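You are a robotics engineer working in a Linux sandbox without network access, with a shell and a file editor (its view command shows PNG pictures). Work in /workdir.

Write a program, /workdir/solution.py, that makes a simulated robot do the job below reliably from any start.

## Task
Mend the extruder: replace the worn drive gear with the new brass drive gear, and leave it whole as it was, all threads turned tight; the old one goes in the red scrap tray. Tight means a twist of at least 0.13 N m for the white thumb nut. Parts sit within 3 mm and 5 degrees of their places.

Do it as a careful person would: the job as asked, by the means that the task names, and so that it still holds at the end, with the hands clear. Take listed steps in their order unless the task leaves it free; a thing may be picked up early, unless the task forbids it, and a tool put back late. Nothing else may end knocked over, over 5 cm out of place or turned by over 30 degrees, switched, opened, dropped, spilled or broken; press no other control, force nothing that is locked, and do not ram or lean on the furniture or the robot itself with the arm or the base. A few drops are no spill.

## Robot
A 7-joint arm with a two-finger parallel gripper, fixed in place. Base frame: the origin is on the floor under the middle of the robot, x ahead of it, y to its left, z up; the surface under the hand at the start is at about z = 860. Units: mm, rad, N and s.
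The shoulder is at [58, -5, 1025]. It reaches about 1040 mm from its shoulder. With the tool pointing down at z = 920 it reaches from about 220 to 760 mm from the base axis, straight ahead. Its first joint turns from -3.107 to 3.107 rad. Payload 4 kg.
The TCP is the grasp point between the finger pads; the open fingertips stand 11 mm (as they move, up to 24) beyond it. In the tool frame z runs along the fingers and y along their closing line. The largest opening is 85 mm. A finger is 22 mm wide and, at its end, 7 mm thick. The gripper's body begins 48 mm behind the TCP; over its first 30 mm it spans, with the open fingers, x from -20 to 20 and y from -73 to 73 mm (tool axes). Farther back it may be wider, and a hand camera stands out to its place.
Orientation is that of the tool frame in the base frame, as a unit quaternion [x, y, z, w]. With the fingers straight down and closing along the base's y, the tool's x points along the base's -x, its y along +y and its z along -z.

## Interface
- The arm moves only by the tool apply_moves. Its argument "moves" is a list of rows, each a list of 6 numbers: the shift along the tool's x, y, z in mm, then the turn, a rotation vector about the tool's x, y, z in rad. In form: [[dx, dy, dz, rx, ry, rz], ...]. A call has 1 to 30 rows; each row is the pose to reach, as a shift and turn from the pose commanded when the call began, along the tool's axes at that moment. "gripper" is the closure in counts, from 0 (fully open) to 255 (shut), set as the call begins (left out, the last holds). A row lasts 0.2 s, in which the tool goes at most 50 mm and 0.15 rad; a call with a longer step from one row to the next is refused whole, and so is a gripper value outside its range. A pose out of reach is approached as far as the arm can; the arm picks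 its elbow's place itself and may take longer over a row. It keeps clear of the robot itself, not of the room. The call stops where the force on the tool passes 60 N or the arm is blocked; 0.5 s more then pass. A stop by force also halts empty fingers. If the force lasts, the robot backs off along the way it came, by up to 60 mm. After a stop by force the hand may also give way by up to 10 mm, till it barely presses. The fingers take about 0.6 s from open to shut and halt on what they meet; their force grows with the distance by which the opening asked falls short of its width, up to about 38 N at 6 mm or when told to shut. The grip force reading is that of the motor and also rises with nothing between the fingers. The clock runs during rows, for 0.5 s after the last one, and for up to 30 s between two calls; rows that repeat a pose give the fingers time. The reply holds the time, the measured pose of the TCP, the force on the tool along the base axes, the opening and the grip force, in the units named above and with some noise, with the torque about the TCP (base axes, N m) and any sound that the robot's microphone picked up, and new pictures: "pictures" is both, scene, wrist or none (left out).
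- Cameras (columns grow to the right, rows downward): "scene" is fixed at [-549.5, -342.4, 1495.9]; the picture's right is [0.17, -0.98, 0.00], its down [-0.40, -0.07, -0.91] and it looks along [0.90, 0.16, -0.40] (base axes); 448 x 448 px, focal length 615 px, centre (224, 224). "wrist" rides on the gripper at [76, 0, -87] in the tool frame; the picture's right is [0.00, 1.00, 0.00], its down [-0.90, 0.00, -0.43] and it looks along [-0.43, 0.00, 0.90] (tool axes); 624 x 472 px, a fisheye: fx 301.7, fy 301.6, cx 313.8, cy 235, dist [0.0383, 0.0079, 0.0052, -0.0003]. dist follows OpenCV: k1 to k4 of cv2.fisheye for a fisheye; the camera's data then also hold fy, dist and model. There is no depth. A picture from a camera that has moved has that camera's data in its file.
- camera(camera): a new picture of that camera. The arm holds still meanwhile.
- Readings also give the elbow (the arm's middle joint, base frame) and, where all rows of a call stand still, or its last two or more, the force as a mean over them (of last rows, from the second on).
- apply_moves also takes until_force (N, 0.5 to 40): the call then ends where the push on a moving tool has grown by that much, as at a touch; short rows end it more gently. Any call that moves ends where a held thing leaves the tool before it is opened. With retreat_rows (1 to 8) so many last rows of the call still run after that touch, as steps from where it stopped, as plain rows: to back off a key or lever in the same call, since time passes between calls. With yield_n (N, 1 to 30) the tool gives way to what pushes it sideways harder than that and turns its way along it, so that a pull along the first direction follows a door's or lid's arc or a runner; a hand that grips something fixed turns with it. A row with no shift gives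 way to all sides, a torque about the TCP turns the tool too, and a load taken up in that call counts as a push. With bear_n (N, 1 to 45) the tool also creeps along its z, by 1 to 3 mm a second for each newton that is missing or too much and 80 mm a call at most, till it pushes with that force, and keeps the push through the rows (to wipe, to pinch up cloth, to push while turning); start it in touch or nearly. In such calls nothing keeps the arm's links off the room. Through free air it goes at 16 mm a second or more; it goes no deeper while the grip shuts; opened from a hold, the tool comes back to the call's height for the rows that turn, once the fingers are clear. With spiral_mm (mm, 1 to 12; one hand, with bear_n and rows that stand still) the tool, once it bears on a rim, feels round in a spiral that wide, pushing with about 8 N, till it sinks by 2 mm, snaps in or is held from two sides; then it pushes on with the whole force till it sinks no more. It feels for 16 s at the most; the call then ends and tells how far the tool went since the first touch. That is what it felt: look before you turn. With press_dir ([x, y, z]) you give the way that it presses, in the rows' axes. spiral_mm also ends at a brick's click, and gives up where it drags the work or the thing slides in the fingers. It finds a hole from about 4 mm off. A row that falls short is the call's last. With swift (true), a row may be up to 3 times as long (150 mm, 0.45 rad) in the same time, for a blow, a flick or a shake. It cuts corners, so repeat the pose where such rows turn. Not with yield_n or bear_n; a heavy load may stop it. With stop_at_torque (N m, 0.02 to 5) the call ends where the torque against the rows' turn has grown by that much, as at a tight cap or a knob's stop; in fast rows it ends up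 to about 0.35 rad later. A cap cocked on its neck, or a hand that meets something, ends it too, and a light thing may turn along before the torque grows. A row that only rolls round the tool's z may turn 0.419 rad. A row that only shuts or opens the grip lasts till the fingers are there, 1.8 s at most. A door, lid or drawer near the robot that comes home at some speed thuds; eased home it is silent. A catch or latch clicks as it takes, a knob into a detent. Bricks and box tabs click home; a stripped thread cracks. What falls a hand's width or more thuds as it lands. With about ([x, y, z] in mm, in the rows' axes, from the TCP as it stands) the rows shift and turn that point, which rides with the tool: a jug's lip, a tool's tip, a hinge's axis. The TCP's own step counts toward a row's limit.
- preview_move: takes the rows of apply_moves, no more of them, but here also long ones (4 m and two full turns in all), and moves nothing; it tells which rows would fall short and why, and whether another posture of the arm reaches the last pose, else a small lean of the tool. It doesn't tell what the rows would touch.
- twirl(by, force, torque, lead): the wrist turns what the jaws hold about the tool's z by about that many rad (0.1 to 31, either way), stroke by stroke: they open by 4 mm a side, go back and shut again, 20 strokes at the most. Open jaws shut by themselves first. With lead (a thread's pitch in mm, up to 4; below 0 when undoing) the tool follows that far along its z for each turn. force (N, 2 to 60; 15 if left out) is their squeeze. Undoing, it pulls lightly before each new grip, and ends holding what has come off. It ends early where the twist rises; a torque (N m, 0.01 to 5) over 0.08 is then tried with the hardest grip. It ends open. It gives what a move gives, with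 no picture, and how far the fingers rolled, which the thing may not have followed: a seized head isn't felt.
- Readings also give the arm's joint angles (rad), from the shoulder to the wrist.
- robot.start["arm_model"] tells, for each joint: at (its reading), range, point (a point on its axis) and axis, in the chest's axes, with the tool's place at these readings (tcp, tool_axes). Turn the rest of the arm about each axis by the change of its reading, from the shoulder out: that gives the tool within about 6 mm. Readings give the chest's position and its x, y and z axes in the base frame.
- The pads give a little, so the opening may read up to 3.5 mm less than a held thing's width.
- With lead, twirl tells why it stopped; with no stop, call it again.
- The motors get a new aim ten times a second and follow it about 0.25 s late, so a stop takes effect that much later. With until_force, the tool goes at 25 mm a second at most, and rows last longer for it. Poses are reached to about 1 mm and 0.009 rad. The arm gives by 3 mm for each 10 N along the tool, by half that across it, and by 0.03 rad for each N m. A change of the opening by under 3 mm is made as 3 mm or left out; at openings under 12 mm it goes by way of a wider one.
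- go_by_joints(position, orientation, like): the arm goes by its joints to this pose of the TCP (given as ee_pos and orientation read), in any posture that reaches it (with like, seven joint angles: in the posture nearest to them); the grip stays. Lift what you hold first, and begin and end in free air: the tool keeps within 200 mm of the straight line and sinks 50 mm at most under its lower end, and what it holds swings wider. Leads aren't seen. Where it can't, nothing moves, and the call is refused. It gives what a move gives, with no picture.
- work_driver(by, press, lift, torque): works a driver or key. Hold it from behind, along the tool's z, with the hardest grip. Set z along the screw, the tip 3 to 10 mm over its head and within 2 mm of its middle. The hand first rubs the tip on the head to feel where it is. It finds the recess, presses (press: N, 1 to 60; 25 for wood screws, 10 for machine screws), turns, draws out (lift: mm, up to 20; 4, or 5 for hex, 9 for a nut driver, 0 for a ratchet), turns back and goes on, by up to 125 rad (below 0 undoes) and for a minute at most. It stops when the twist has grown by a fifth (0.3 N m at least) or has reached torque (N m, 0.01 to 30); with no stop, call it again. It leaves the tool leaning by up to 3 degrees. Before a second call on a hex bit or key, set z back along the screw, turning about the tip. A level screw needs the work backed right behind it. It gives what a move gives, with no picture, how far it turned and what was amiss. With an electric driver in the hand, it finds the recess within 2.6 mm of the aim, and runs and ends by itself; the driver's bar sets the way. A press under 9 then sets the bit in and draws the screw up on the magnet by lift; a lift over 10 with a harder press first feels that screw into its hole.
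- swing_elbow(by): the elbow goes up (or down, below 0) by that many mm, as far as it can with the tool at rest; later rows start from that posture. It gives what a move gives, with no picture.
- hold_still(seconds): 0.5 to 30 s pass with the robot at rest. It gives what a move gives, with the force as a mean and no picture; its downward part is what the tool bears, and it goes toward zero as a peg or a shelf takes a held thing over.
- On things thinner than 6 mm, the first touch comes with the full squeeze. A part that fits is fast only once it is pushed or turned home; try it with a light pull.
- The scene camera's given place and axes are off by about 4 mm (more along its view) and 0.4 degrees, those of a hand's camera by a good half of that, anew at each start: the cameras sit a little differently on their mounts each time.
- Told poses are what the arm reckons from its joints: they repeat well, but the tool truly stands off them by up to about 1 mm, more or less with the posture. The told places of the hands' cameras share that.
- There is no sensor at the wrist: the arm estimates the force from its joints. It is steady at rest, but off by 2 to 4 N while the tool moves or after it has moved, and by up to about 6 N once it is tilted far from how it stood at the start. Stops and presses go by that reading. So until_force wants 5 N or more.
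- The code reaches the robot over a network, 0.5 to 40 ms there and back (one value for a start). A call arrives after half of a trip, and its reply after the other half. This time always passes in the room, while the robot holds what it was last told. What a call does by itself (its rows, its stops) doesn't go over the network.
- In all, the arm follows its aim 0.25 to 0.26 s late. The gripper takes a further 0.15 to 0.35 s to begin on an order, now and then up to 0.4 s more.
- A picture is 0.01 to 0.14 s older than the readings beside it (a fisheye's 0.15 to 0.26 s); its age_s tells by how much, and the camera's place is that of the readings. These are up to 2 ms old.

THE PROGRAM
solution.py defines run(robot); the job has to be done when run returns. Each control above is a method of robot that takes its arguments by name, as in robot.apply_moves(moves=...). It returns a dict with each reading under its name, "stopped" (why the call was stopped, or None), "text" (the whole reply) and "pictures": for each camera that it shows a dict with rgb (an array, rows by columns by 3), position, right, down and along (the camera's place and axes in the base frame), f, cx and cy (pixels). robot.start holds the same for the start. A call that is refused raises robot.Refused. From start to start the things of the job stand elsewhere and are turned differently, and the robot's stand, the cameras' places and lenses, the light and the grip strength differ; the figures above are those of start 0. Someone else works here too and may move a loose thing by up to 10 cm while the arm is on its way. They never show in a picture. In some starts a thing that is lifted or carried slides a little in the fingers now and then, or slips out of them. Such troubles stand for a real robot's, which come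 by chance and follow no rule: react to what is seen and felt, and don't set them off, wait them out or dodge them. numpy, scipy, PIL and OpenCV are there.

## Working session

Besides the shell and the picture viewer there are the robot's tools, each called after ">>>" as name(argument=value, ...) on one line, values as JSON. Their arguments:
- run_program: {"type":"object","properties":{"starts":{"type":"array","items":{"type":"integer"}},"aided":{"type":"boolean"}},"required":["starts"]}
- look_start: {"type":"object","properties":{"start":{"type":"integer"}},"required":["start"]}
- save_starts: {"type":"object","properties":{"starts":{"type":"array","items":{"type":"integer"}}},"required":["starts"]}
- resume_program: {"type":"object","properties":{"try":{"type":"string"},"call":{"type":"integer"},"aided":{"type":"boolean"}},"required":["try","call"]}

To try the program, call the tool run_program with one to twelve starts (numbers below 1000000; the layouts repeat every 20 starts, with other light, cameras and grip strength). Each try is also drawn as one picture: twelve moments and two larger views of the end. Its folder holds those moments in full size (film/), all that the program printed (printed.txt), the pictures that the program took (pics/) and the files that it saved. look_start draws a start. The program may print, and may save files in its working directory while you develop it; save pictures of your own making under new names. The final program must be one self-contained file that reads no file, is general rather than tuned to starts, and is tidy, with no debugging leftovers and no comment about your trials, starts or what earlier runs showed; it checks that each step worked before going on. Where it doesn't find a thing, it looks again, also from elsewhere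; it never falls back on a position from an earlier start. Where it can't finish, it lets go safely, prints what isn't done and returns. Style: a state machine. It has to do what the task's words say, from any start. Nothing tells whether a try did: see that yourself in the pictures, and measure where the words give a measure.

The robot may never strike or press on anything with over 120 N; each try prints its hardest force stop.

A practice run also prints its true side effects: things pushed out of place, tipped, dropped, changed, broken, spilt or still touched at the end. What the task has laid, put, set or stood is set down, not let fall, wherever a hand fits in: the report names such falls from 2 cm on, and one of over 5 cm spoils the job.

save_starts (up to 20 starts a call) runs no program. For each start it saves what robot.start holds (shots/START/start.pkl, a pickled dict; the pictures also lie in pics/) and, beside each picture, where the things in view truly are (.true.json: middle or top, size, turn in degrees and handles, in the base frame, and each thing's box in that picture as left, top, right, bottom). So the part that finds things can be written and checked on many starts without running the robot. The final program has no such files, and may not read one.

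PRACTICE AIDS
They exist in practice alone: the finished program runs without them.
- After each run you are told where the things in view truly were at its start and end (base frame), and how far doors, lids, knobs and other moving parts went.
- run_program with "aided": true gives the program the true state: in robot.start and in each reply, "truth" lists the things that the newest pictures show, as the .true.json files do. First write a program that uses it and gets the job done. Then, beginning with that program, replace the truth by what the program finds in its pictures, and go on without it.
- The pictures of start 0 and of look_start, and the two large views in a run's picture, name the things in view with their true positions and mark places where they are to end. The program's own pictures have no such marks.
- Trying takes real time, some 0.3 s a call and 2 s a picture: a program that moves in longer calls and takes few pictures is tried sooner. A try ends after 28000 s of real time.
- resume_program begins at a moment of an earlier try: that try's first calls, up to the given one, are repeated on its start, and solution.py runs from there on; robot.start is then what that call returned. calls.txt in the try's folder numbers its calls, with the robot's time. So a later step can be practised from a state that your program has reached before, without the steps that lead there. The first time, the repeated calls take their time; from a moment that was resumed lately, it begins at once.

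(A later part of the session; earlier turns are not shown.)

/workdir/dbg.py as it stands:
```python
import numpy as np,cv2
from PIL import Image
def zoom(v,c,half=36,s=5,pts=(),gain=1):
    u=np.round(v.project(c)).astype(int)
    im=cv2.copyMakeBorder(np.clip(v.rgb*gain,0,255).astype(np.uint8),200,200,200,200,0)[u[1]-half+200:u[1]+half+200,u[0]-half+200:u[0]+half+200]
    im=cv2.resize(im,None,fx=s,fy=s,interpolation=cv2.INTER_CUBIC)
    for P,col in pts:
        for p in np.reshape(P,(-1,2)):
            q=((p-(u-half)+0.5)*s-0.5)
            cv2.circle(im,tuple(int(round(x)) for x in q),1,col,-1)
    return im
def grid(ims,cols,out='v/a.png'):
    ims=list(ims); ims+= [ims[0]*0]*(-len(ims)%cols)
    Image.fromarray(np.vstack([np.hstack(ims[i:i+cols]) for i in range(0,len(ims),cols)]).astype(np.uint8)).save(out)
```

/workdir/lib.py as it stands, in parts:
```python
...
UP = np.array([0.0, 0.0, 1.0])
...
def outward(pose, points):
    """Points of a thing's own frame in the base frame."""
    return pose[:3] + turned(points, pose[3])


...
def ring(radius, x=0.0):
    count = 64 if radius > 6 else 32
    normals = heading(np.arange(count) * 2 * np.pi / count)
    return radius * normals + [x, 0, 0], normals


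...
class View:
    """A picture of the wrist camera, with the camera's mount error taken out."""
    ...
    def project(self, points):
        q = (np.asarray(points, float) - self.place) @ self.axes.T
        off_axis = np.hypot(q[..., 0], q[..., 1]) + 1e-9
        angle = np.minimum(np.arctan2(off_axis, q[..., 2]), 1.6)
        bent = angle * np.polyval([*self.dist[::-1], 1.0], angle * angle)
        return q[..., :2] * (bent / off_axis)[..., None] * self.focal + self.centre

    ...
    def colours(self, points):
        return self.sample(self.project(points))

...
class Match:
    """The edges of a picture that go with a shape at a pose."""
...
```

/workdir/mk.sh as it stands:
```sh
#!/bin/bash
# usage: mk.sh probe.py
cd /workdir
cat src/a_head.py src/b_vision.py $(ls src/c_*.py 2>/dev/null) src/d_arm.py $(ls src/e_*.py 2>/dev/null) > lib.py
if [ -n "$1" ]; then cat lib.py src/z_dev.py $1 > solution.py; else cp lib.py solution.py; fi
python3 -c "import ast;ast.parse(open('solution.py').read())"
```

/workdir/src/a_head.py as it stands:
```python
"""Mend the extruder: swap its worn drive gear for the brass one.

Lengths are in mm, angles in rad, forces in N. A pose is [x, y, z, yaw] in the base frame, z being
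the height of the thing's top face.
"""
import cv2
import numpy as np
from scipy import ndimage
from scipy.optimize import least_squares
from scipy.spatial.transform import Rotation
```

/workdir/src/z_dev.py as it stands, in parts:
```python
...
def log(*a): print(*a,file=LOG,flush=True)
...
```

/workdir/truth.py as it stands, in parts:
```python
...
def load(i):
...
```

>>> run_program(starts=[20,21,22,23,25,26,27,28,29,31,32,33], aided=true)

```text
start 20: the program ran to its end; ended at 81 s after 85 calls; force stops 0; side effects: none; picture: runs/012_start20/film.png
truly, at the start (base frame, mm): extruder body middle [607.0, -134.0, 914.0], turned -125.0 degrees; brass drive gear middle [438.0, -268.0, 877.0], turned -135.0 degrees; idler bearing middle [607.0, -148.0, 931.0], turned -125.0 degrees; extruder cover middle [614.0, -138.0, 945.0], turned -125.0 degrees; white thumb nut middle [634.0, -108.0, 955.0], turned -125.0 degrees; white thumb nut middle [593.0, -168.0, 955.0], turned -125.0 degrees; worn drive gear middle [619.0, -130.0, 931.0], turned -125.0 degrees; red scrap tray top [388.0, -360.0, 873.0], turned -135.0 degrees; scrap tray middle [388.0, -360.0, 881.0], turned -135.0 degrees; extruder kit board middle [541.0, -209.0, 868.0], turned -135.0 degrees; amplifier board middle [523.0, -509.0, 865.0], turned -135.0 degrees; relay board middle [463.0, -569.0, 865.0], turned -135.0 degrees; terminal block middle [389.0, -622.0, 867.0], turned 25.0 degrees; extruder leaflet middle [691.0, -337.0, 980.0], turned -135.0 degrees
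truly, at the end (base frame, mm): extruder body middle [607.0, -134.0, 914.0], turned -125.0 degrees; brass drive gear middle [436.0, -270.0, 877.0], turned -135.0 degrees; idler bearing middle [607.0, -148.0, 931.0], turned -125.0 degrees; extruder cover middle [614.0, -138.0, 945.0], turned -125.0 degrees; white thumb nut middle [634.0, -108.0, 955.0], turned -125.0 degrees; white thumb nut middle [593.0, -168.0, 955.0], turned -125.0 degrees; worn drive gear middle [619.0, -130.0, 931.0], turned -125.0 degrees; red scrap tray top [388.0, -360.0, 873.0], turned -135.0 degrees; scrap tray middle [388.0, -360.0, 881.0], turned -135.0 degrees; extruder kit board middle [541.0, -209.0, 868.0], turned -135.0 degrees; extruder leaflet middle [691.0, -337.0, 980.0], turned -135.0 degrees; amplifier board middle [523.0, -509.0, 865.0], turned -135.0 degrees; relay board middle [463.0, -569.0, 865.0], turned -135.0 degrees; iron lead middle [635.0, -578.0, 867.0]; solder reel middle [485.0, -696.0, 874.0], turned -45.0 degrees
truly, parts that move: motor test stand flywheel turns from 0 (shut) to 360 (open) degrees: -0 at the start, -0 to -0 on the way, -0 at the end

start 21: the program ran to its end; ended at 84 s after 85 calls; force stops 0; side effects: none; picture: runs/012_start21/film.png
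truly, at the start (base frame, mm): extruder body middle [461.0, -266.0, 914.0], turned -145.0 degrees; brass drive gear middle [376.0, -315.0, 877.0], turned -135.0 degrees; idler bearing middle [455.0, -280.0, 931.0], turned -145.0 degrees; extruder cover middle [466.0, -273.0, 945.0], turned -145.0 degrees; white thumb nut middle [495.0, -252.0, 955.0], turned -145.0 degrees; white thumb nut middle [436.0, -294.0, 955.0], turned -145.0 degrees; worn drive gear middle [474.0, -267.0, 931.0], turned -145.0 degrees; red scrap tray top [327.0, -408.0, 873.0], turned -135.0 degrees; scrap tray middle [327.0, -408.0, 881.0], turned -135.0 degrees; extruder kit board middle [478.0, -255.0, 868.0], turned -135.0 degrees; extruder leaflet middle [612.0, -399.0, 980.0], turned -135.0 degrees; amplifier board middle [453.0, -580.0, 865.0], turned -135.0 degrees
truly, at the end (base frame, mm): extruder body middle [461.0, -266.0, 914.0], turned -145.0 degrees; brass drive gear middle [374.0, -316.0, 877.0], turned -135.0 degrees; idler bearing middle [455.0, -280.0, 931.0], turned -145.0 degrees; extruder cover middle [466.0, -273.0, 945.0], turned -145.0 degrees; white thumb nut middle [495.0, -252.0, 955.0], turned -145.0 degrees; white thumb nut middle [436.0, -294.0, 955.0], turned -145.0 degrees; worn drive gear middle [474.0, -267.0, 931.0], turned -145.0 degrees; red scrap tray top [327.0, -408.0, 873.0], turned -135.0 degrees; scrap tray middle [327.0, -408.0, 881.0], turned -135.0 degrees; extruder kit board middle [478.0, -255.0, 868.0], turned -135.0 degrees; extruder leaflet middle [612.0, -399.0, 980.0], turned -135.0 degrees; amplifier board middle [453.0, -580.0, 865.0], turned -135.0 degrees; relay board middle [392.0, -640.0, 865.0], turned -135.0 degrees
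truly, parts that move: motor test stand flywheel turns from 0 (shut) to 360 (open) degrees: -0 at the start, -0 to -0 on the way, -0 at the end

start 22: the program ran to its end; ended at 78 s after 85 calls; force stops 0; side effects: none; picture: runs/012_start22/film.png
truly, at the start (base frame, mm): extruder body middle [557.0, -236.0, 914.0], turned -146.0 degrees; brass drive gear middle [470.0, -298.0, 877.0], turned -135.0 degrees; idler bearing middle [551.0, -249.0, 931.0], turned -146.0 degrees; extruder cover middle [561.0, -242.0, 945.0], turned -146.0 degrees; white thumb nut middle [591.0, -222.0, 955.0], turned -146.0 degrees; white thumb nut middle [532.0, -263.0, 955.0], turned -146.0 degrees; worn drive gear middle [570.0, -237.0, 931.0], turned -146.0 degrees; red scrap tray top [420.0, -389.0, 873.0], turned -135.0 degrees; scrap tray middle [420.0, -389.0, 881.0], turned -135.0 degrees
truly, at the end (base frame, mm): extruder body middle [557.0, -236.0, 914.0], turned -146.0 degrees; brass drive gear middle [468.0, -297.0, 877.0], turned -135.0 degrees; idler bearing middle [551.0, -249.0, 931.0], turned -146.0 degrees; extruder cover middle [561.0, -242.0, 945.0], turned -146.0 degrees; white thumb nut middle [591.0, -222.0, 955.0], turned -146.0 degrees; white thumb nut middle [532.0, -263.0, 955.0], turned -146.0 degrees; worn drive gear middle [570.0, -237.0, 931.0], turned -146.0 degrees; red scrap tray top [420.0, -389.0, 873.0], turned -135.0 degrees; scrap tray middle [420.0, -389.0, 881.0], turned -135.0 degrees; extruder kit board middle [573.0, -238.0, 868.0], turned -135.0 degrees; extruder leaflet middle [726.0, -372.0, 980.0], turned -135.0 degrees; amplifier board middle [559.0, -544.0, 865.0], turned -135.0 degrees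; relay board middle [499.0, -604.0, 865.0], turned -135.0 degrees; iron lead middle [670.0, -613.0, 867.0]; solder reel middle [520.0, -732.0, 874.0], turned -45.0 degrees
truly, parts that move: motor test stand flywheel turns from 0 (shut) to 360 (open) degrees: -0 at the start, -0 to -0 on the way, -0 at the end

start 23: the program ran to its end; ended at 81 s after 88 calls; force stops 0; side effects: none; picture: runs/012_start23/film.png
truly, at the start (base frame, mm): extruder body middle [506.0, -239.0, 914.0], turned -125.0 degrees; brass drive gear middle [366.0, -324.0, 877.0], turned -137.0 degrees; idler bearing middle [505.0, -253.0, 931.0], turned -125.0 degrees; extruder cover middle [512.0, -243.0, 945.0], turned -125.0 degrees; white thumb nut middle [533.0, -214.0, 955.0], turned -125.0 degrees; white thumb nut middle [491.0, -272.0, 955.0], turned -125.0 degrees; worn drive gear middle [518.0, -235.0, 931.0], turned -125.0 degrees; red scrap tray top [314.0, -414.0, 873.0], turned -137.0 degrees; scrap tray middle [314.0, -414.0, 881.0], turned -137.0 degrees; extruder kit board middle [470.0, -266.0, 868.0], turned -137.0 degrees
truly, at the end (base frame, mm): extruder body middle [506.0, -239.0, 914.0], turned -125.0 degrees; brass drive gear middle [454.0, -365.0, 877.0], turned -156.0 degrees; idler bearing middle [505.0, -253.0, 931.0], turned -125.0 degrees; extruder cover middle [512.0, -243.0, 945.0], turned -125.0 degrees; white thumb nut middle [533.0, -214.0, 955.0], turned -125.0 degrees; white thumb nut middle [491.0, -272.0, 955.0], turned -125.0 degrees; worn drive gear middle [518.0, -235.0, 931.0], turned -125.0 degrees; red scrap tray top [314.0, -414.0, 873.0], turned -137.0 degrees; extruder kit board middle [470.0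, -266.0, 868.0], turned -137.0 degrees; scrap tray middle [314.0, -414.0, 881.0], turned -137.0 degrees; extruder leaflet middle [620.0, -408.0, 980.0], turned -135.0 degrees; relay board middle [392.0, -640.0, 865.0], turned -135.0 degrees; motor test stand flywheel middle [819.0, -239.0, 920.0], turned to -0.0 degrees (shut 0.0, open 360.0); motor test stand middle [827.0, -247.0, 897.0], turned -135.0 degrees; potentiometer middle [747.0, -40.0, 873.0], turned -13.0 degrees
truly, parts that move: motor test stand flywheel turns from 0 (shut) to 360 (open) degrees: -0 at the start, -0 to -0 on the way, -0 at the end

start 25: the program ran to its end; ended at 86 s after 85 calls; force stops 0; side effects: none; picture: runs/012_start25/film.png
truly, at the start (base frame, mm): extruder body middle [650.0, -132.0, 914.0], turned -170.0 degrees; brass drive gear middle [502.0, -249.0, 877.0], turned -136.0 degrees; extruder cover middle [652.0, -140.0, 945.0], turned -170.0 degrees; white thumb nut middle [687.0, -133.0, 955.0], turned -170.0 degrees; white thumb nut middle [616.0, -146.0, 955.0], turned -170.0 degrees; red scrap tray top [452.0, -341.0, 873.0], turned -136.0 degrees; scrap tray middle [452.0, -341.0, 881.0], turned -136.0 degrees; extruder kit board middle [606.0, -190.0, 868.0], turned -136.0 degrees; extruder leaflet middle [761.0, -337.0, 980.0], turned -135.0 degrees; amplifier board middle [594.0, -509.0, 865.0], turned -135.0 degrees
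truly, at the end (base frame, mm): extruder body middle [650.0, -132.0, 914.0], turned -170.0 degrees; brass drive gear middle [501.0, -249.0, 877.0], turned -135.0 degrees; extruder cover middle [652.0, -140.0, 945.0], turned -170.0 degrees; white thumb nut middle [687.0, -133.0, 955.0], turned -170.0 degrees; white thumb nut middle [616.0, -146.0, 955.0], turned -170.0 degrees; red scrap tray top [452.0, -341.0, 873.0], turned -136.0 degrees; scrap tray middle [452.0, -341.0, 881.0], turned -136.0 degrees; extruder kit board middle [606.0, -190.0, 868.0], turned -136.0 degrees; extruder leaflet middle [761.0, -337.0, 980.0], turned -135.0 degrees; amplifier board middle [594.0, -509.0, 865.0], turned -135.0 degrees; relay board middle [534.0, -569.0, 865.0], turned -135.0 degrees; iron lead middle [706.0, -578.0, 867.0]
truly, parts that move: motor test stand flywheel turns from 0 (shut) to 360 (open) degrees: -0 at the start, -0 to -0 on the way, -0 at the end; cell tester test button slides from 0 (shut) to 2 (open) mm: -0 at the start, -0 to -0 on the way, -0 at the end

start 26: the program ran to its end; ended at 31 s after 27 calls; force stops 0; side effects: none; picture: runs/012_start26/film.png
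truly, at the start (base frame, mm): extruder body middle [549.0, -147.0, 914.0], turned -137.0 degrees; brass drive gear middle [418.0, -207.0, 877.0], turned -135.0 degrees; idler bearing middle [545.0, -161.0, 931.0], turned -137.0 degrees; extruder cover middle [554.0, -152.0, 945.0], turned -137.0 degrees; white thumb nut middle [580.0, -127.0, 955.0], turned -137.0 degrees; white thumb nut middle [528.0, -177.0, 955.0], turned -137.0 degrees; worn drive gear middle [562.0, -145.0, 931.0], turned -137.0 degrees; red scrap tray top [369.0, -299.0, 873.0], turned -135.0 degrees; extruder kit board middle [521.0, -146.0, 868.0], turned -135.0 degrees; scrap tray middle [369.0, -299.0, 881.0], turned -135.0 degrees; extruder leaflet middle [655.0, -301.0, 980.0], turned -135.0 degrees
truly, at the end (base frame, mm): extruder body middle [549.0, -147.0, 914.0], turned -137.0 degrees; brass drive gear middle [477.0, -184.0, 877.0], turned -135.0 degrees; idler bearing middle [545.0, -161.0, 931.0], turned -137.0 degrees; extruder cover middle [554.0, -152.0, 945.0], turned -137.0 degrees; white thumb nut middle [580.0, -127.0, 955.0], turned -137.0 degrees; white thumb nut middle [528.0, -177.0, 955.0], turned -137.0 degrees; worn drive gear middle [562.0, -145.0, 931.0], turned -137.0 degrees; red scrap tray top [369.0, -299.0, 873.0], turned -135.0 degrees; scrap tray middle [369.0, -299.0, 881.0], turned -135.0 degrees; extruder kit board middle [521.0, -146.0, 868.0], turned -135.0 degrees; extruder leaflet middle [655.0, -301.0, 980.0], turned -135.0 degrees; amplifier board middle [488.0, -474.0, 865.0], turned -135.0 degrees; relay board middle [428.0, -534.0, 865.0], turned -135.0 degrees; iron lead middle [600.0, -543.0, 867.0]; terminal block middle [354.0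, -587.0, 867.0], turned 25.0 degrees
truly, parts that move: motor test stand flywheel turns from 0 (shut) to 360 (open) degrees: -0 at the start, -0 to -0 on the way, -0 at the end

start 27: the program ran to its end; ended at 85 s after 85 calls; force stops 0; side effects: none; picture: runs/012_start27/film.png
truly, at the start (base frame, mm): extruder body middle [517.0, -284.0, 914.0], turned -167.0 degrees; brass drive gear middle [341.0, -411.0, 877.0], turned -136.0 degrees; idler bearing middle [506.0, -295.0, 931.0], turned -167.0 degrees; extruder cover middle [518.0, -292.0, 945.0], turned -167.0 degrees; white thumb nut middle [553.0, -284.0, 955.0], turned -167.0 degrees; white thumb nut middle [483.0, -300.0, 955.0], turned -167.0 degrees; worn drive gear middle [528.0, -290.0, 931.0], turned -167.0 degrees; red scrap tray top [289.0, -502.0, 873.0], turned -136.0 degrees; extruder kit board middle [445.0, -353.0, 868.0], turned -136.0 degrees
truly, at the end (base frame, mm): extruder body middle [517.0, -284.0, 914.0], turned -167.0 degrees; brass drive gear middle [341.0, -410.0, 877.0], turned -136.0 degrees; idler bearing middle [506.0, -295.0, 931.0], turned -167.0 degrees; extruder cover middle [518.0, -292.0, 945.0], turned -167.0 degrees; white thumb nut middle [553.0, -284.0, 955.0], turned -167.0 degrees; white thumb nut middle [483.0, -300.0, 955.0], turned -167.0 degrees; worn drive gear middle [528.0, -290.0, 931.0], turned -167.0 degrees; red scrap tray top [289.0, -502.0, 873.0], turned -136.0 degrees; scrap tray middle [289.0, -502.0, 881.0], turned -136.0 degrees; extruder kit board middle [445.0, -353.0, 868.0], turned -136.0 degrees; amplifier board middle [453.0, -650.0, 865.0], turned -135.0 degrees; extruder leaflet middle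 [620.0, -478.0, 980.0], turned -135.0 degrees; relay board middle [393.0, -710.0, 865.0], turned -135.0 degrees; terminal block middle [319.0, -764.0, 867.0], turned 25.0 degrees; iron lead middle [564.0, -719.0, 867.0]; solder reel middle [414.0, -838.0, 874.0], turned -45.0 degrees
truly, parts that move: motor test stand flywheel turns from 0 (shut) to 360 (open) degrees: -0 at the start, -0 to -0 on the way, -0 at the end

start 28: the program ran to its end; ended at 78 s after 85 calls; force stops 0; side effects: none; picture: runs/012_start28/film.png
truly, at the start (base frame, mm): extruder body middle [572.0, -124.0, 914.0], turned -133.0 degrees; brass drive gear middle [429.0, -191.0, 877.0], turned -136.0 degrees; idler bearing middle [569.0, -138.0, 931.0], turned -133.0 degrees; extruder cover middle [578.0, -129.0, 945.0], turned -133.0 degrees; white thumb nut middle [603.0, -103.0, 955.0], turned -133.0 degrees; white thumb nut middle [553.0, -155.0, 955.0], turned -133.0 degrees; worn drive gear middle [585.0, -122.0, 931.0], turned -133.0 degrees; red scrap tray top [378.0, -282.0, 873.0], turned -136.0 degrees; extruder kit board middle [533.0, -133.0, 868.0], turned -136.0 degrees; scrap tray middle [378.0, -282.0, 881.0], turned -136.0 degrees
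truly, at the end (base frame, mm): extruder body middle [572.0, -124.0, 914.0], turned -133.0 degrees; brass drive gear middle [427.0, -191.0, 877.0], turned -136.0 degrees; idler bearing middle [569.0, -138.0, 931.0], turned -133.0 degrees; extruder cover middle [578.0, -129.0, 945.0], turned -133.0 degrees; white thumb nut middle [603.0, -103.0, 955.0], turned -133.0 degrees; white thumb nut middle [553.0, -155.0, 955.0], turned -133.0 degrees; worn drive gear middle [585.0, -122.0, 931.0], turned -133.0 degrees; red scrap tray top [378.0, -282.0, 873.0], turned -136.0 degrees; scrap tray middle [378.0, -282.0, 881.0], turned -136.0 degrees; extruder kit board middle [533.0, -133.0, 868.0], turned -136.0 degrees; extruder leaflet middle [691.0, -266.0, 980.0], turned -135.0 degrees; amplifier board middle [523.0, -438.0, 865.0], turned -135.0 degrees; relay board middle [463.0, -498.0, 865.0], turned -135.0 degrees; iron lead middle [635.0, -507.0, 867.0]; solder reel middle [485.0, -626.0, 874.0], turned -45.0 degrees
truly, parts that move: motor test stand flywheel turns from 0 (shut) to 360 (open) degrees: -0 at the start, -0 to -0 on the way, -0 at the end

start 29: the program ran to its end; ended at 85 s after 85 calls; force stops 0; side effects: none; picture: runs/012_start29/film.png
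truly, at the start (base frame, mm): extruder body middle [460.0, -144.0, 914.0], turned -146.0 degrees; brass drive gear middle [286.0, -275.0, 877.0], turned -135.0 degrees; idler bearing middle [454.0, -158.0, 931.0], turned -146.0 degrees; extruder cover middle [465.0, -151.0, 945.0], turned -146.0 degrees; white thumb nut middle [494.0, -130.0, 955.0], turned -146.0 degrees; white thumb nut middle [435.0, -171.0, 955.0], turned -146.0 degrees; worn drive gear middle [473.0, -145.0, 931.0], turned -146.0 degrees; red scrap tray top [237.0, -368.0, 873.0], turned -135.0 degrees; extruder kit board middle [388.0, -214.0, 868.0], turned -135.0 degrees; extruder leaflet middle [514.0, -372.0, 980.0], turned -135.0 degrees; scrap tray middle [237.0, -368.0, 881.0], turned -135.0 degrees
truly, at the end (base frame, mm): extruder body middle [460.0, -144.0, 914.0], turned -146.0 degrees; brass drive gear middle [286.0, -276.0, 877.0], turned -135.0 degrees; idler bearing middle [454.0, -158.0, 931.0], turned -146.0 degrees; extruder cover middle [465.0, -151.0, 945.0], turned -146.0 degrees; white thumb nut middle [494.0, -130.0, 955.0], turned -146.0 degrees; white thumb nut middle [435.0, -171.0, 955.0], turned -146.0 degrees; worn drive gear middle [473.0, -145.0, 931.0], turned -146.0 degrees; red scrap tray top [237.0, -368.0, 873.0], turned -135.0 degrees; scrap tray middle [237.0, -368.0, 881.0], turned -135.0 degrees; extruder kit board middle [388.0, -214.0, 868.0], turned -135.0 degrees; extruder leaflet middle [514.0, -372.0, 980.0], turned -135.0 degrees; amplifier board middle [346.0, -544.0, 865.0], turned -135.0 degrees; relay board middle [286.0, -605.0, 865.0], turned -135.0 degrees; terminal block middle [212.0, -658.0, 867.0], turned 25.0 degrees
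truly, parts that move: motor test stand flywheel turns from 0 (shut) to 360 (open) degrees: -0 at the start, -0 to -0 on the way, -0 at the end

start 31: the program ran to its end; ended at 83 s after 85 calls; force stops 0; side effects: none; picture: runs/012_start31/film.png
truly, at the start (base frame, mm): extruder body middle [546.0, -149.0, 914.0], turned -144.0 degrees; brass drive gear middle [397.0, -305.0, 877.0], turned -133.0 degrees; idler bearing middle [540.0, -162.0, 931.0], turned -144.0 degrees; extruder cover middle [550.0, -155.0, 945.0], turned -144.0 degrees; white thumb nut middle [579.0, -133.0, 955.0], turned -144.0 degrees; white thumb nut middle [521.0, -176.0, 955.0], turned -144.0 degrees; worn drive gear middle [558.0, -149.0, 931.0], turned -144.0 degrees; red scrap tray top [352.0, -399.0, 873.0], turned -133.0 degrees; scrap tray middle [352.0, -399.0, 881.0], turned -133.0 degrees; extruder kit board middle [497.0, -240.0, 868.0], turned -133.0 degrees; extruder leaflet middle [655.0, -372.0, 980.0], turned -135.0 degrees; amplifier board middle [488.0, -544.0, 865.0], turned -135.0 degrees; relay board middle [428.0, -604.0, 865.0], turned -135.0 degrees; terminal block middle [354.0, -657.0, 867.0], turned 25.0 degrees
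truly, at the end (base frame, mm): extruder body middle [546.0, -149.0, 914.0], turned -144.0 degrees; brass drive gear middle [400.0, -306.0, 877.0], turned -133.0 degrees; idler bearing middle [540.0, -162.0, 931.0], turned -144.0 degrees; extruder cover middle [550.0, -155.0, 945.0], turned -144.0 degrees; white thumb nut middle [579.0, -133.0, 955.0], turned -143.0 degrees; white thumb nut middle [521.0, -176.0, 955.0], turned -143.0 degrees; worn drive gear middle [558.0, -149.0, 931.0], turned -144.0 degrees; red scrap tray top [352.0, -399.0, 873.0], turned -133.0 degrees; scrap tray middle [352.0, -399.0, 881.0], turned -133.0 degrees; extruder kit board middle [497.0, -241.0, 868.0], turned -133.0 degrees; extruder leaflet middle [655.0, -372.0, 980.0], turned -135.0 degrees; amplifier board middle [488.0, -544.0, 865.0], turned -135.0 degrees; relay board middle [428.0, -604.0, 865.0], turned -135.0 degrees; iron lead middle [600.0, -613.0, 867.0]; solder reel middle [449.0, -732.0, 874.0], turned -45.0 degrees
truly, parts that move: motor test stand flywheel turns from 0 (shut) to 360 (open) degrees: -0 at the start, -0 to -0 on the way, -0 at the end

start 32: the program ran to its end; ended at 74 s after 85 calls; force stops 0; side effects: none; picture: runs/012_start32/film.png
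truly, at the start (base frame, mm): extruder body middle [456.0, -102.0, 914.0], turned -143.0 degrees; brass drive gear middle [354.0, -193.0, 877.0], turned -136.0 degrees; idler bearing middle [451.0, -116.0, 931.0], turned -143.0 degrees; extruder cover middle [461.0, -108.0, 945.0], turned -143.0 degrees; white thumb nut middle [490.0, -87.0, 955.0], turned -143.0 degrees; white thumb nut middle [432.0, -130.0, 955.0], turned -143.0 degrees; worn drive gear middle [469.0, -102.0, 931.0], turned -143.0 degrees; red scrap tray top [303.0, -283.0, 873.0], turned -136.0 degrees; extruder kit board middle [458.0, -135.0, 868.0], turned -136.0 degrees
truly, at the end (base frame, mm): extruder body middle [456.0, -102.0, 914.0], turned -143.0 degrees; brass drive gear middle [353.0, -191.0, 877.0], turned -135.0 degrees; idler bearing middle [451.0, -116.0, 931.0], turned -143.0 degrees; extruder cover middle [461.0, -108.0, 945.0], turned -143.0 degrees; white thumb nut middle [490.0, -87.0, 955.0], turned -143.0 degrees; white thumb nut middle [432.0, -130.0, 955.0], turned -143.0 degrees; worn drive gear middle [469.0, -102.0, 931.0], turned -143.0 degrees; red scrap tray top [303.0, -283.0, 873.0], turned -136.0 degrees; scrap tray middle [303.0, -283.0, 881.0], turned -136.0 degrees; extruder kit board middle [458.0, -135.0, 868.0], turned -136.0 degrees; extruder leaflet middle [585.0, -301.0, 980.0], turned -135.0 degrees; amplifier board middle [417.0, -474.0, 865.0], turned -135.0 degrees; relay board middle [357.0, -534.0, 865.0], turned -135.0 degrees; terminal block middle [283.0, -587.0, 867.0], turned 25.0 degrees
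truly, parts that move: motor test stand flywheel turns from 0 (shut) to 360 (open) degrees: -0 at the start, -0 to -0 on the way, -0 at the end

start 33: the program ran to its end; ended at 86 s after 85 calls; force stops 0; side effects: none; picture: runs/012_start33/film.png
truly, at the start (base frame, mm): extruder body middle [654.0, -188.0, 914.0], turned -138.0 degrees; brass drive gear middle [469.0, -292.0, 877.0], turned -137.0 degrees; idler bearing middle [650.0, -202.0, 931.0], turned -138.0 degrees; extruder cover middle [659.0, -194.0, 945.0], turned -138.0 degrees; white thumb nut middle [686.0, -170.0, 955.0], turned -138.0 degrees; white thumb nut middle [633.0, -218.0, 955.0], turned -138.0 degrees; worn drive gear middle [667.0, -187.0, 931.0], turned -138.0 degrees; red scrap tray top [416.0, -382.0, 873.0], turned -137.0 degrees; extruder kit board middle [574.0, -236.0, 868.0], turned -137.0 degrees; scrap tray middle [416.0, -382.0, 881.0], turned -137.0 degrees; extruder leaflet middle [691.0, -408.0, 980.0], turned -135.0 degrees
truly, at the end (base frame, mm): extruder body middle [654.0, -188.0, 914.0], turned -138.0 degrees; brass drive gear middle [470.0, -292.0, 877.0], turned -137.0 degrees; idler bearing middle [650.0, -202.0, 931.0], turned -138.0 degrees; extruder cover middle [659.0, -194.0, 945.0], turned -138.0 degrees; white thumb nut middle [686.0, -170.0, 955.0], turned -138.0 degrees; white thumb nut middle [633.0, -218.0, 955.0], turned -138.0 degrees; worn drive gear middle [667.0, -187.0, 931.0], turned -138.0 degrees; red scrap tray top [416.0, -382.0, 873.0], turned -137.0 degrees; scrap tray middle [416.0, -382.0, 881.0], turned -137.0 degrees; extruder kit board middle [574.0, -236.0, 868.0], turned -137.0 degrees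; extruder leaflet middle [691.0, -408.0, 980.0], turned -135.0 degrees; terminal block middle [389.0, -693.0, 867.0], turned 25.0 degrees
truly, parts that move: motor test stand flywheel turns from 0 (shut) to 360 (open) degrees: -0 at the start, -0 to -0 on the way, -0 at the end
```

```bash
cd /workdir; python3 - <<'E'
import re,glob
for d in sorted(glob.glob('runs/012_*')):
    L=[l.strip() for l in open(d+'/log.txt')]
    S=[l for l in L if l.startswith('S ')]
    out=[];prev=None
    for l in S:
        m=re.match(r'S (\w+) t \S+ off \[(.*)\] yaw (\S+) tilt (\S+) w (\S+)',l)
        if not m: out.append(l); continue
        o=[float(x) for x in m[2].split()]
        if m[1] not in('grip','put') and (max(abs(a-b) for a,b in zip(o,prev))>1.6 or int(m[4])>1): out.append(l)
        if m[1]=='put' and int(m[4])>0: out.append(l)
        prev=o
    g=re.findall(r'w 19\.\d (\S+)',' '.join(L)); tz=[float(x) for x in re.findall(r'Tz (\S+)',' '.join(L))]
    import numpy as np
    print(d[-7:],'grip',g[1] if len(g)>1 else g,'Tz med %.2f sd %.2f'%(np.median(tz),np.std(tz)),out, [l[:20]+l[l.find('stopped'):][:90] for l in L if 'stopped' in l and 'force on the tool' not in l or 'sound' in l or 'reach' in l])
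E
grep -v picture runs/012_start26/log.txt | tail -14 | cut -c1-260
```

```text
start20 grip 42.5 Tz med 0.05 sd 0.08 ['S back t 53.8 off [  0.4  -0.4 -23.1] yaw 0 tilt 0 w 19.6 z 972.0'] []
start21 grip 34.2 Tz med -0.14 sd 0.06 [] []
start22 grip 41.3 Tz med 0.00 sd 0.10 [] []
start23 grip 30.9 Tz med 0.00 sd 0.09 ['S moved [ 366.   -324.    885.     -2.39] [ 452.   -364.    885.     -2.74]'] []
start25 grip 34.8 Tz med -0.02 sd 0.09 [] []
start26 grip 39.4 Tz med -0.06 sd 0.06 ['S there t 29.0 off [  50.5  -21.6 -117.8] yaw 0 tilt 0 w 0.0 z 877.0', 'S back t 31.3 off [ -58.    25.3 -118.3] yaw 0 tilt 0 w 0.0 z 877.0'] ['#22 mv {n:5,end:[135stopped in row 5: the held thing left the tool; the commanded pose is now the measured one']
start27 grip 44.3 Tz med 0.01 sd 0.08 [] []
start28 grip 38.8 Tz med -0.01 sd 0.11 [] []
start29 grip 35.5 Tz med 0.02 sd 0.05 [] []
start31 grip 31.3 Tz med -0.06 sd 0.07 [] []
start32 grip 26.9 Tz med -0.06 sd 0.06 ['S high t 63.3 off [ -0.7   0.3 -21.8] yaw 0 tilt 0 w 19.5 z 973.0'] []
start33 grip 36.9 Tz med -0.02 sd 0.08 [] []
#14 hold  | t 22.4 p [417.7, -207.4, 897.1] ypr [-135.     0.2    0.1] F [0.76, -0.98, 0.86] Tz -0.06 w 19.6 39.4 q37 0.11 1.377 
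S grip t 22.4 off [ -0.5  -0.1 -20.1] yaw 0 tilt 0 w 19.6 z 877.0
#16 mv {n:2,end:[0.07,0.03,-20.0,0.0,0.0,0.0]} | t 23.4 p [417.1, -206.8, 917.2] ypr [-135.     0.2    0.1] F [-0.5, 0.1, -1.0] Tz -0.15 w 19.6 40.1 q37 0.112 1.37 
#17 hold  | t 24.4 p [417.2, -206.7, 917.1] ypr [-135.     0.2    0.1] F [-0.7, 0.12, -1.13] Tz -0.15 w 19.6 39.5 q37 0.112 1.37 
S lift t 24.4 off [ -1.1   0.1 -20.1] yaw 0 tilt 0 w 19.6 z 897.0
#19 mv {n:3,end:[0.64,0.9,-77.9,0.0,-0.0,-0.0]} | t 25.6 p [417.9, -207.0, 995.2] ypr [-135.     0.    -0.1] F [0.1, -0.1, -1.7] Tz -0.12 w 19.6 40.5 q37 0.113 1.351 
#20 hold  | t 26.7 p [417.8, -207.1, 994.8] ypr [-135.     0.    -0.1] F [0.08, -0.03, -1.76] Tz -0.12 w 19.6 39.9 q37 0.113 1.351 
S high t 26.7 off [ -0.2   0.1 -19.8] yaw 0 tilt 0 w 19.6 z 975.0
#22 mv {n:5,end:[135.24,57.41,-0.2,-0.0,-0.0,0.0]} | t 28.0 p [528.0, -163.6, 995.1] ypr [-135.    -0.2   -0.1] F [1.1, -1.1, -0.8] Tz -0.09 w 0.0 31.8 q37 0.115 1.169 heard: thud ; stopped in row 5: the held thing left the tool; the commanded pose is now the 
#23 hold  | t 29.0 p [528.0, -163.5, 994.8] ypr [-135.     0.    -0.1] F [1.25, -0.86, -1.05] Tz -0.06 w 0.0 31.9 q37 0.113 1.171 
S there t 29.0 off [  50.5  -21.6 -117.8] yaw 0 tilt 0 w 0.0 z 877.0
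#25 mv {n:4,end:[-108.52,-47.08,-0.2,-0.0,-0.0,0.0]} | t 30.3 p [417.5, -207.3, 995.5] ypr [-135.     0.1    0. ] F [0.9, -0.6, 0.2] Tz -0.01 w 0.0 32.2 q37 0.138 1.361 
#26 hold  | t 31.3 p [418.1, -207.1, 995.3] ypr [-135.     0.    -0.1] F [1.3, -0.72, 0.25] Tz -0.03 w 0.0 32.0 q37 0.138 1.358 
S back t 31.3 off [ -58.    25.3 -118.3] yaw 0 tilt 0 w 0.0 z 877.0
```

```bash
cd /workdir && ./mk.sh && cat > tl.py <<'E'
from lib import *
from dbg import *
import pickle,glob
np.set_printoptions(precision=2,suppress=True,linewidth=200)
def L(f,mount=None):
    x=pickle.load(open(f,'rb')); 
    v=View(x,x.get('mount',np.zeros(6)) if mount is None else mount,np.array(x['ee_pos']),Rotation.from_quat(x['orientation']),x['grip_width'] if x['grip_width'] is not None else 85.); v.truth=x['truth']; return v
def T(v,name):
    return [np.array([*t['centre'][:2],t['foot_top_z'][1],np.radians(t['yaw'])]) for t in v.truth if t['name']==name]
def pics(d): return sorted(glob.glob(d+'/[0-9][0-9][0-9].pkl'))
def P(p): return np.r_[p[:3],np.degrees(p[3])].round(1)
def over(v,shape,p,half=100,s=2):
    m=Match(v,shape,p,2)
    import copy
    u=copy.copy(v); u.rgb=v.rgb*(0.6+0.4*v.clear[...,None])+40*(1-v.clear[...,None])
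    return zoom(u,p[:3],half,s,[(v.project(outward(p,m.points)),(0,0,255)),(m.found[m.weight>.25],(255,255,0))])
E
python3 - <<'E'
from tl import *
ims=[]
for d in sorted(glob.glob('runs/012_*')):
    f=pics(d); v=L(f[1]); v0=L(f[0]); ims.append(cv2.resize(v.rgb,None,fx=.6,fy=.6,interpolation=cv2.INTER_AREA))
    B=(T(v,'extruder kit board')+T(v0,'extruder kit board'))[0]; B[2]=869; C=T(v,'extruder cover')[0]; G=T(v,'brass drive gear')[0]; R=T(v,'scrap tray')[0]
    def col(pose,pts): return np.median(v.colours(outward(pose,np.array(pts,float))),0).round().astype(int)
    print(d[-2:],'mat',col(B,[[x,-70,0] for x in range(-150,150,10)]),'rim',col(B,[[x,-87,0] for x in range(-150,150,10)]),'bench',col(B,[[x,-105,-9] for x in range(-150,150,10)]),'cov',col(C,[[x,0,0] for x in range(-20,20,4)]),'nut',col(C,ring(8,-36)[0]+13*UP),'brass',col(G,ring(7)[0]),'tray',col(R,ring(20)[0]-20*UP))
grid(ims,4)
E
```

```text
20 mat [131 137 134] rim [185 167 137] bench [209 187 149] cov [ 61 171 168] nut [221 214 204] brass [128 114  49] tray [172  42  37]
21 mat [119 127 129] rim [213 189 155] bench [204 179 143] cov [ 61 169 171] nut [198 191 186] brass [203 170  71] tray [176  47  45]
22 mat [121 127 126] rim [201 170 122] bench [214 186 137] cov [ 66 177 175] nut [224 216 209] brass [173 138  52] tray [183  47  43]
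23 mat [130 133 123] rim [223 200 158] bench [215 190 148] cov [ 61 169 160] nut [219 214 201] brass [159 138  81] tray [179  47  39]
25 mat [120 123 118] rim [215 187 144] bench [212 183 140] cov [ 60 168 166] nut [236 231 225] brass [154 110  39] tray [180  40  36]
26 mat [113 120 120] rim [215 190 150] bench [207 176 132] cov [ 72 186 185] nut [211 205 197] brass [245 221 110] tray [203  64  60]
27 mat [140 153 158] rim [223 209 180] bench [232 218 188] cov [ 67 190 195] nut [241 244 242] brass [160 132  56] tray [201  56  54]
28 mat [101 107 100] rim [127 122 102] bench [198 170 121] cov [ 63 176 166] nut [192 186 168] brass [225 200  93] tray [213  67  59]
29 mat [127 132 132] rim [211 194 165] bench [204 186 158] cov [ 55 159 159] nut [213 213 207] brass [172 140  58] tray [173  47  42]
31 mat [150 155 153] rim [230 204 159] bench [235 209 167] cov [ 76 199 194] nut [253 246 239] brass [161 123  49] tray [195  45  40]
32 mat [83 86 87] rim [185 159 113] bench [179 150 104] cov [ 48 151 152] nut [213 211 207] brass [160 123  46] tray [154  36  33]
33 mat [115 129 131] rim [194 185 165] bench [185 175 152] cov [ 56 159 160] nut [176 179 174] brass [164 152  82] tray [165  55  53]
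```

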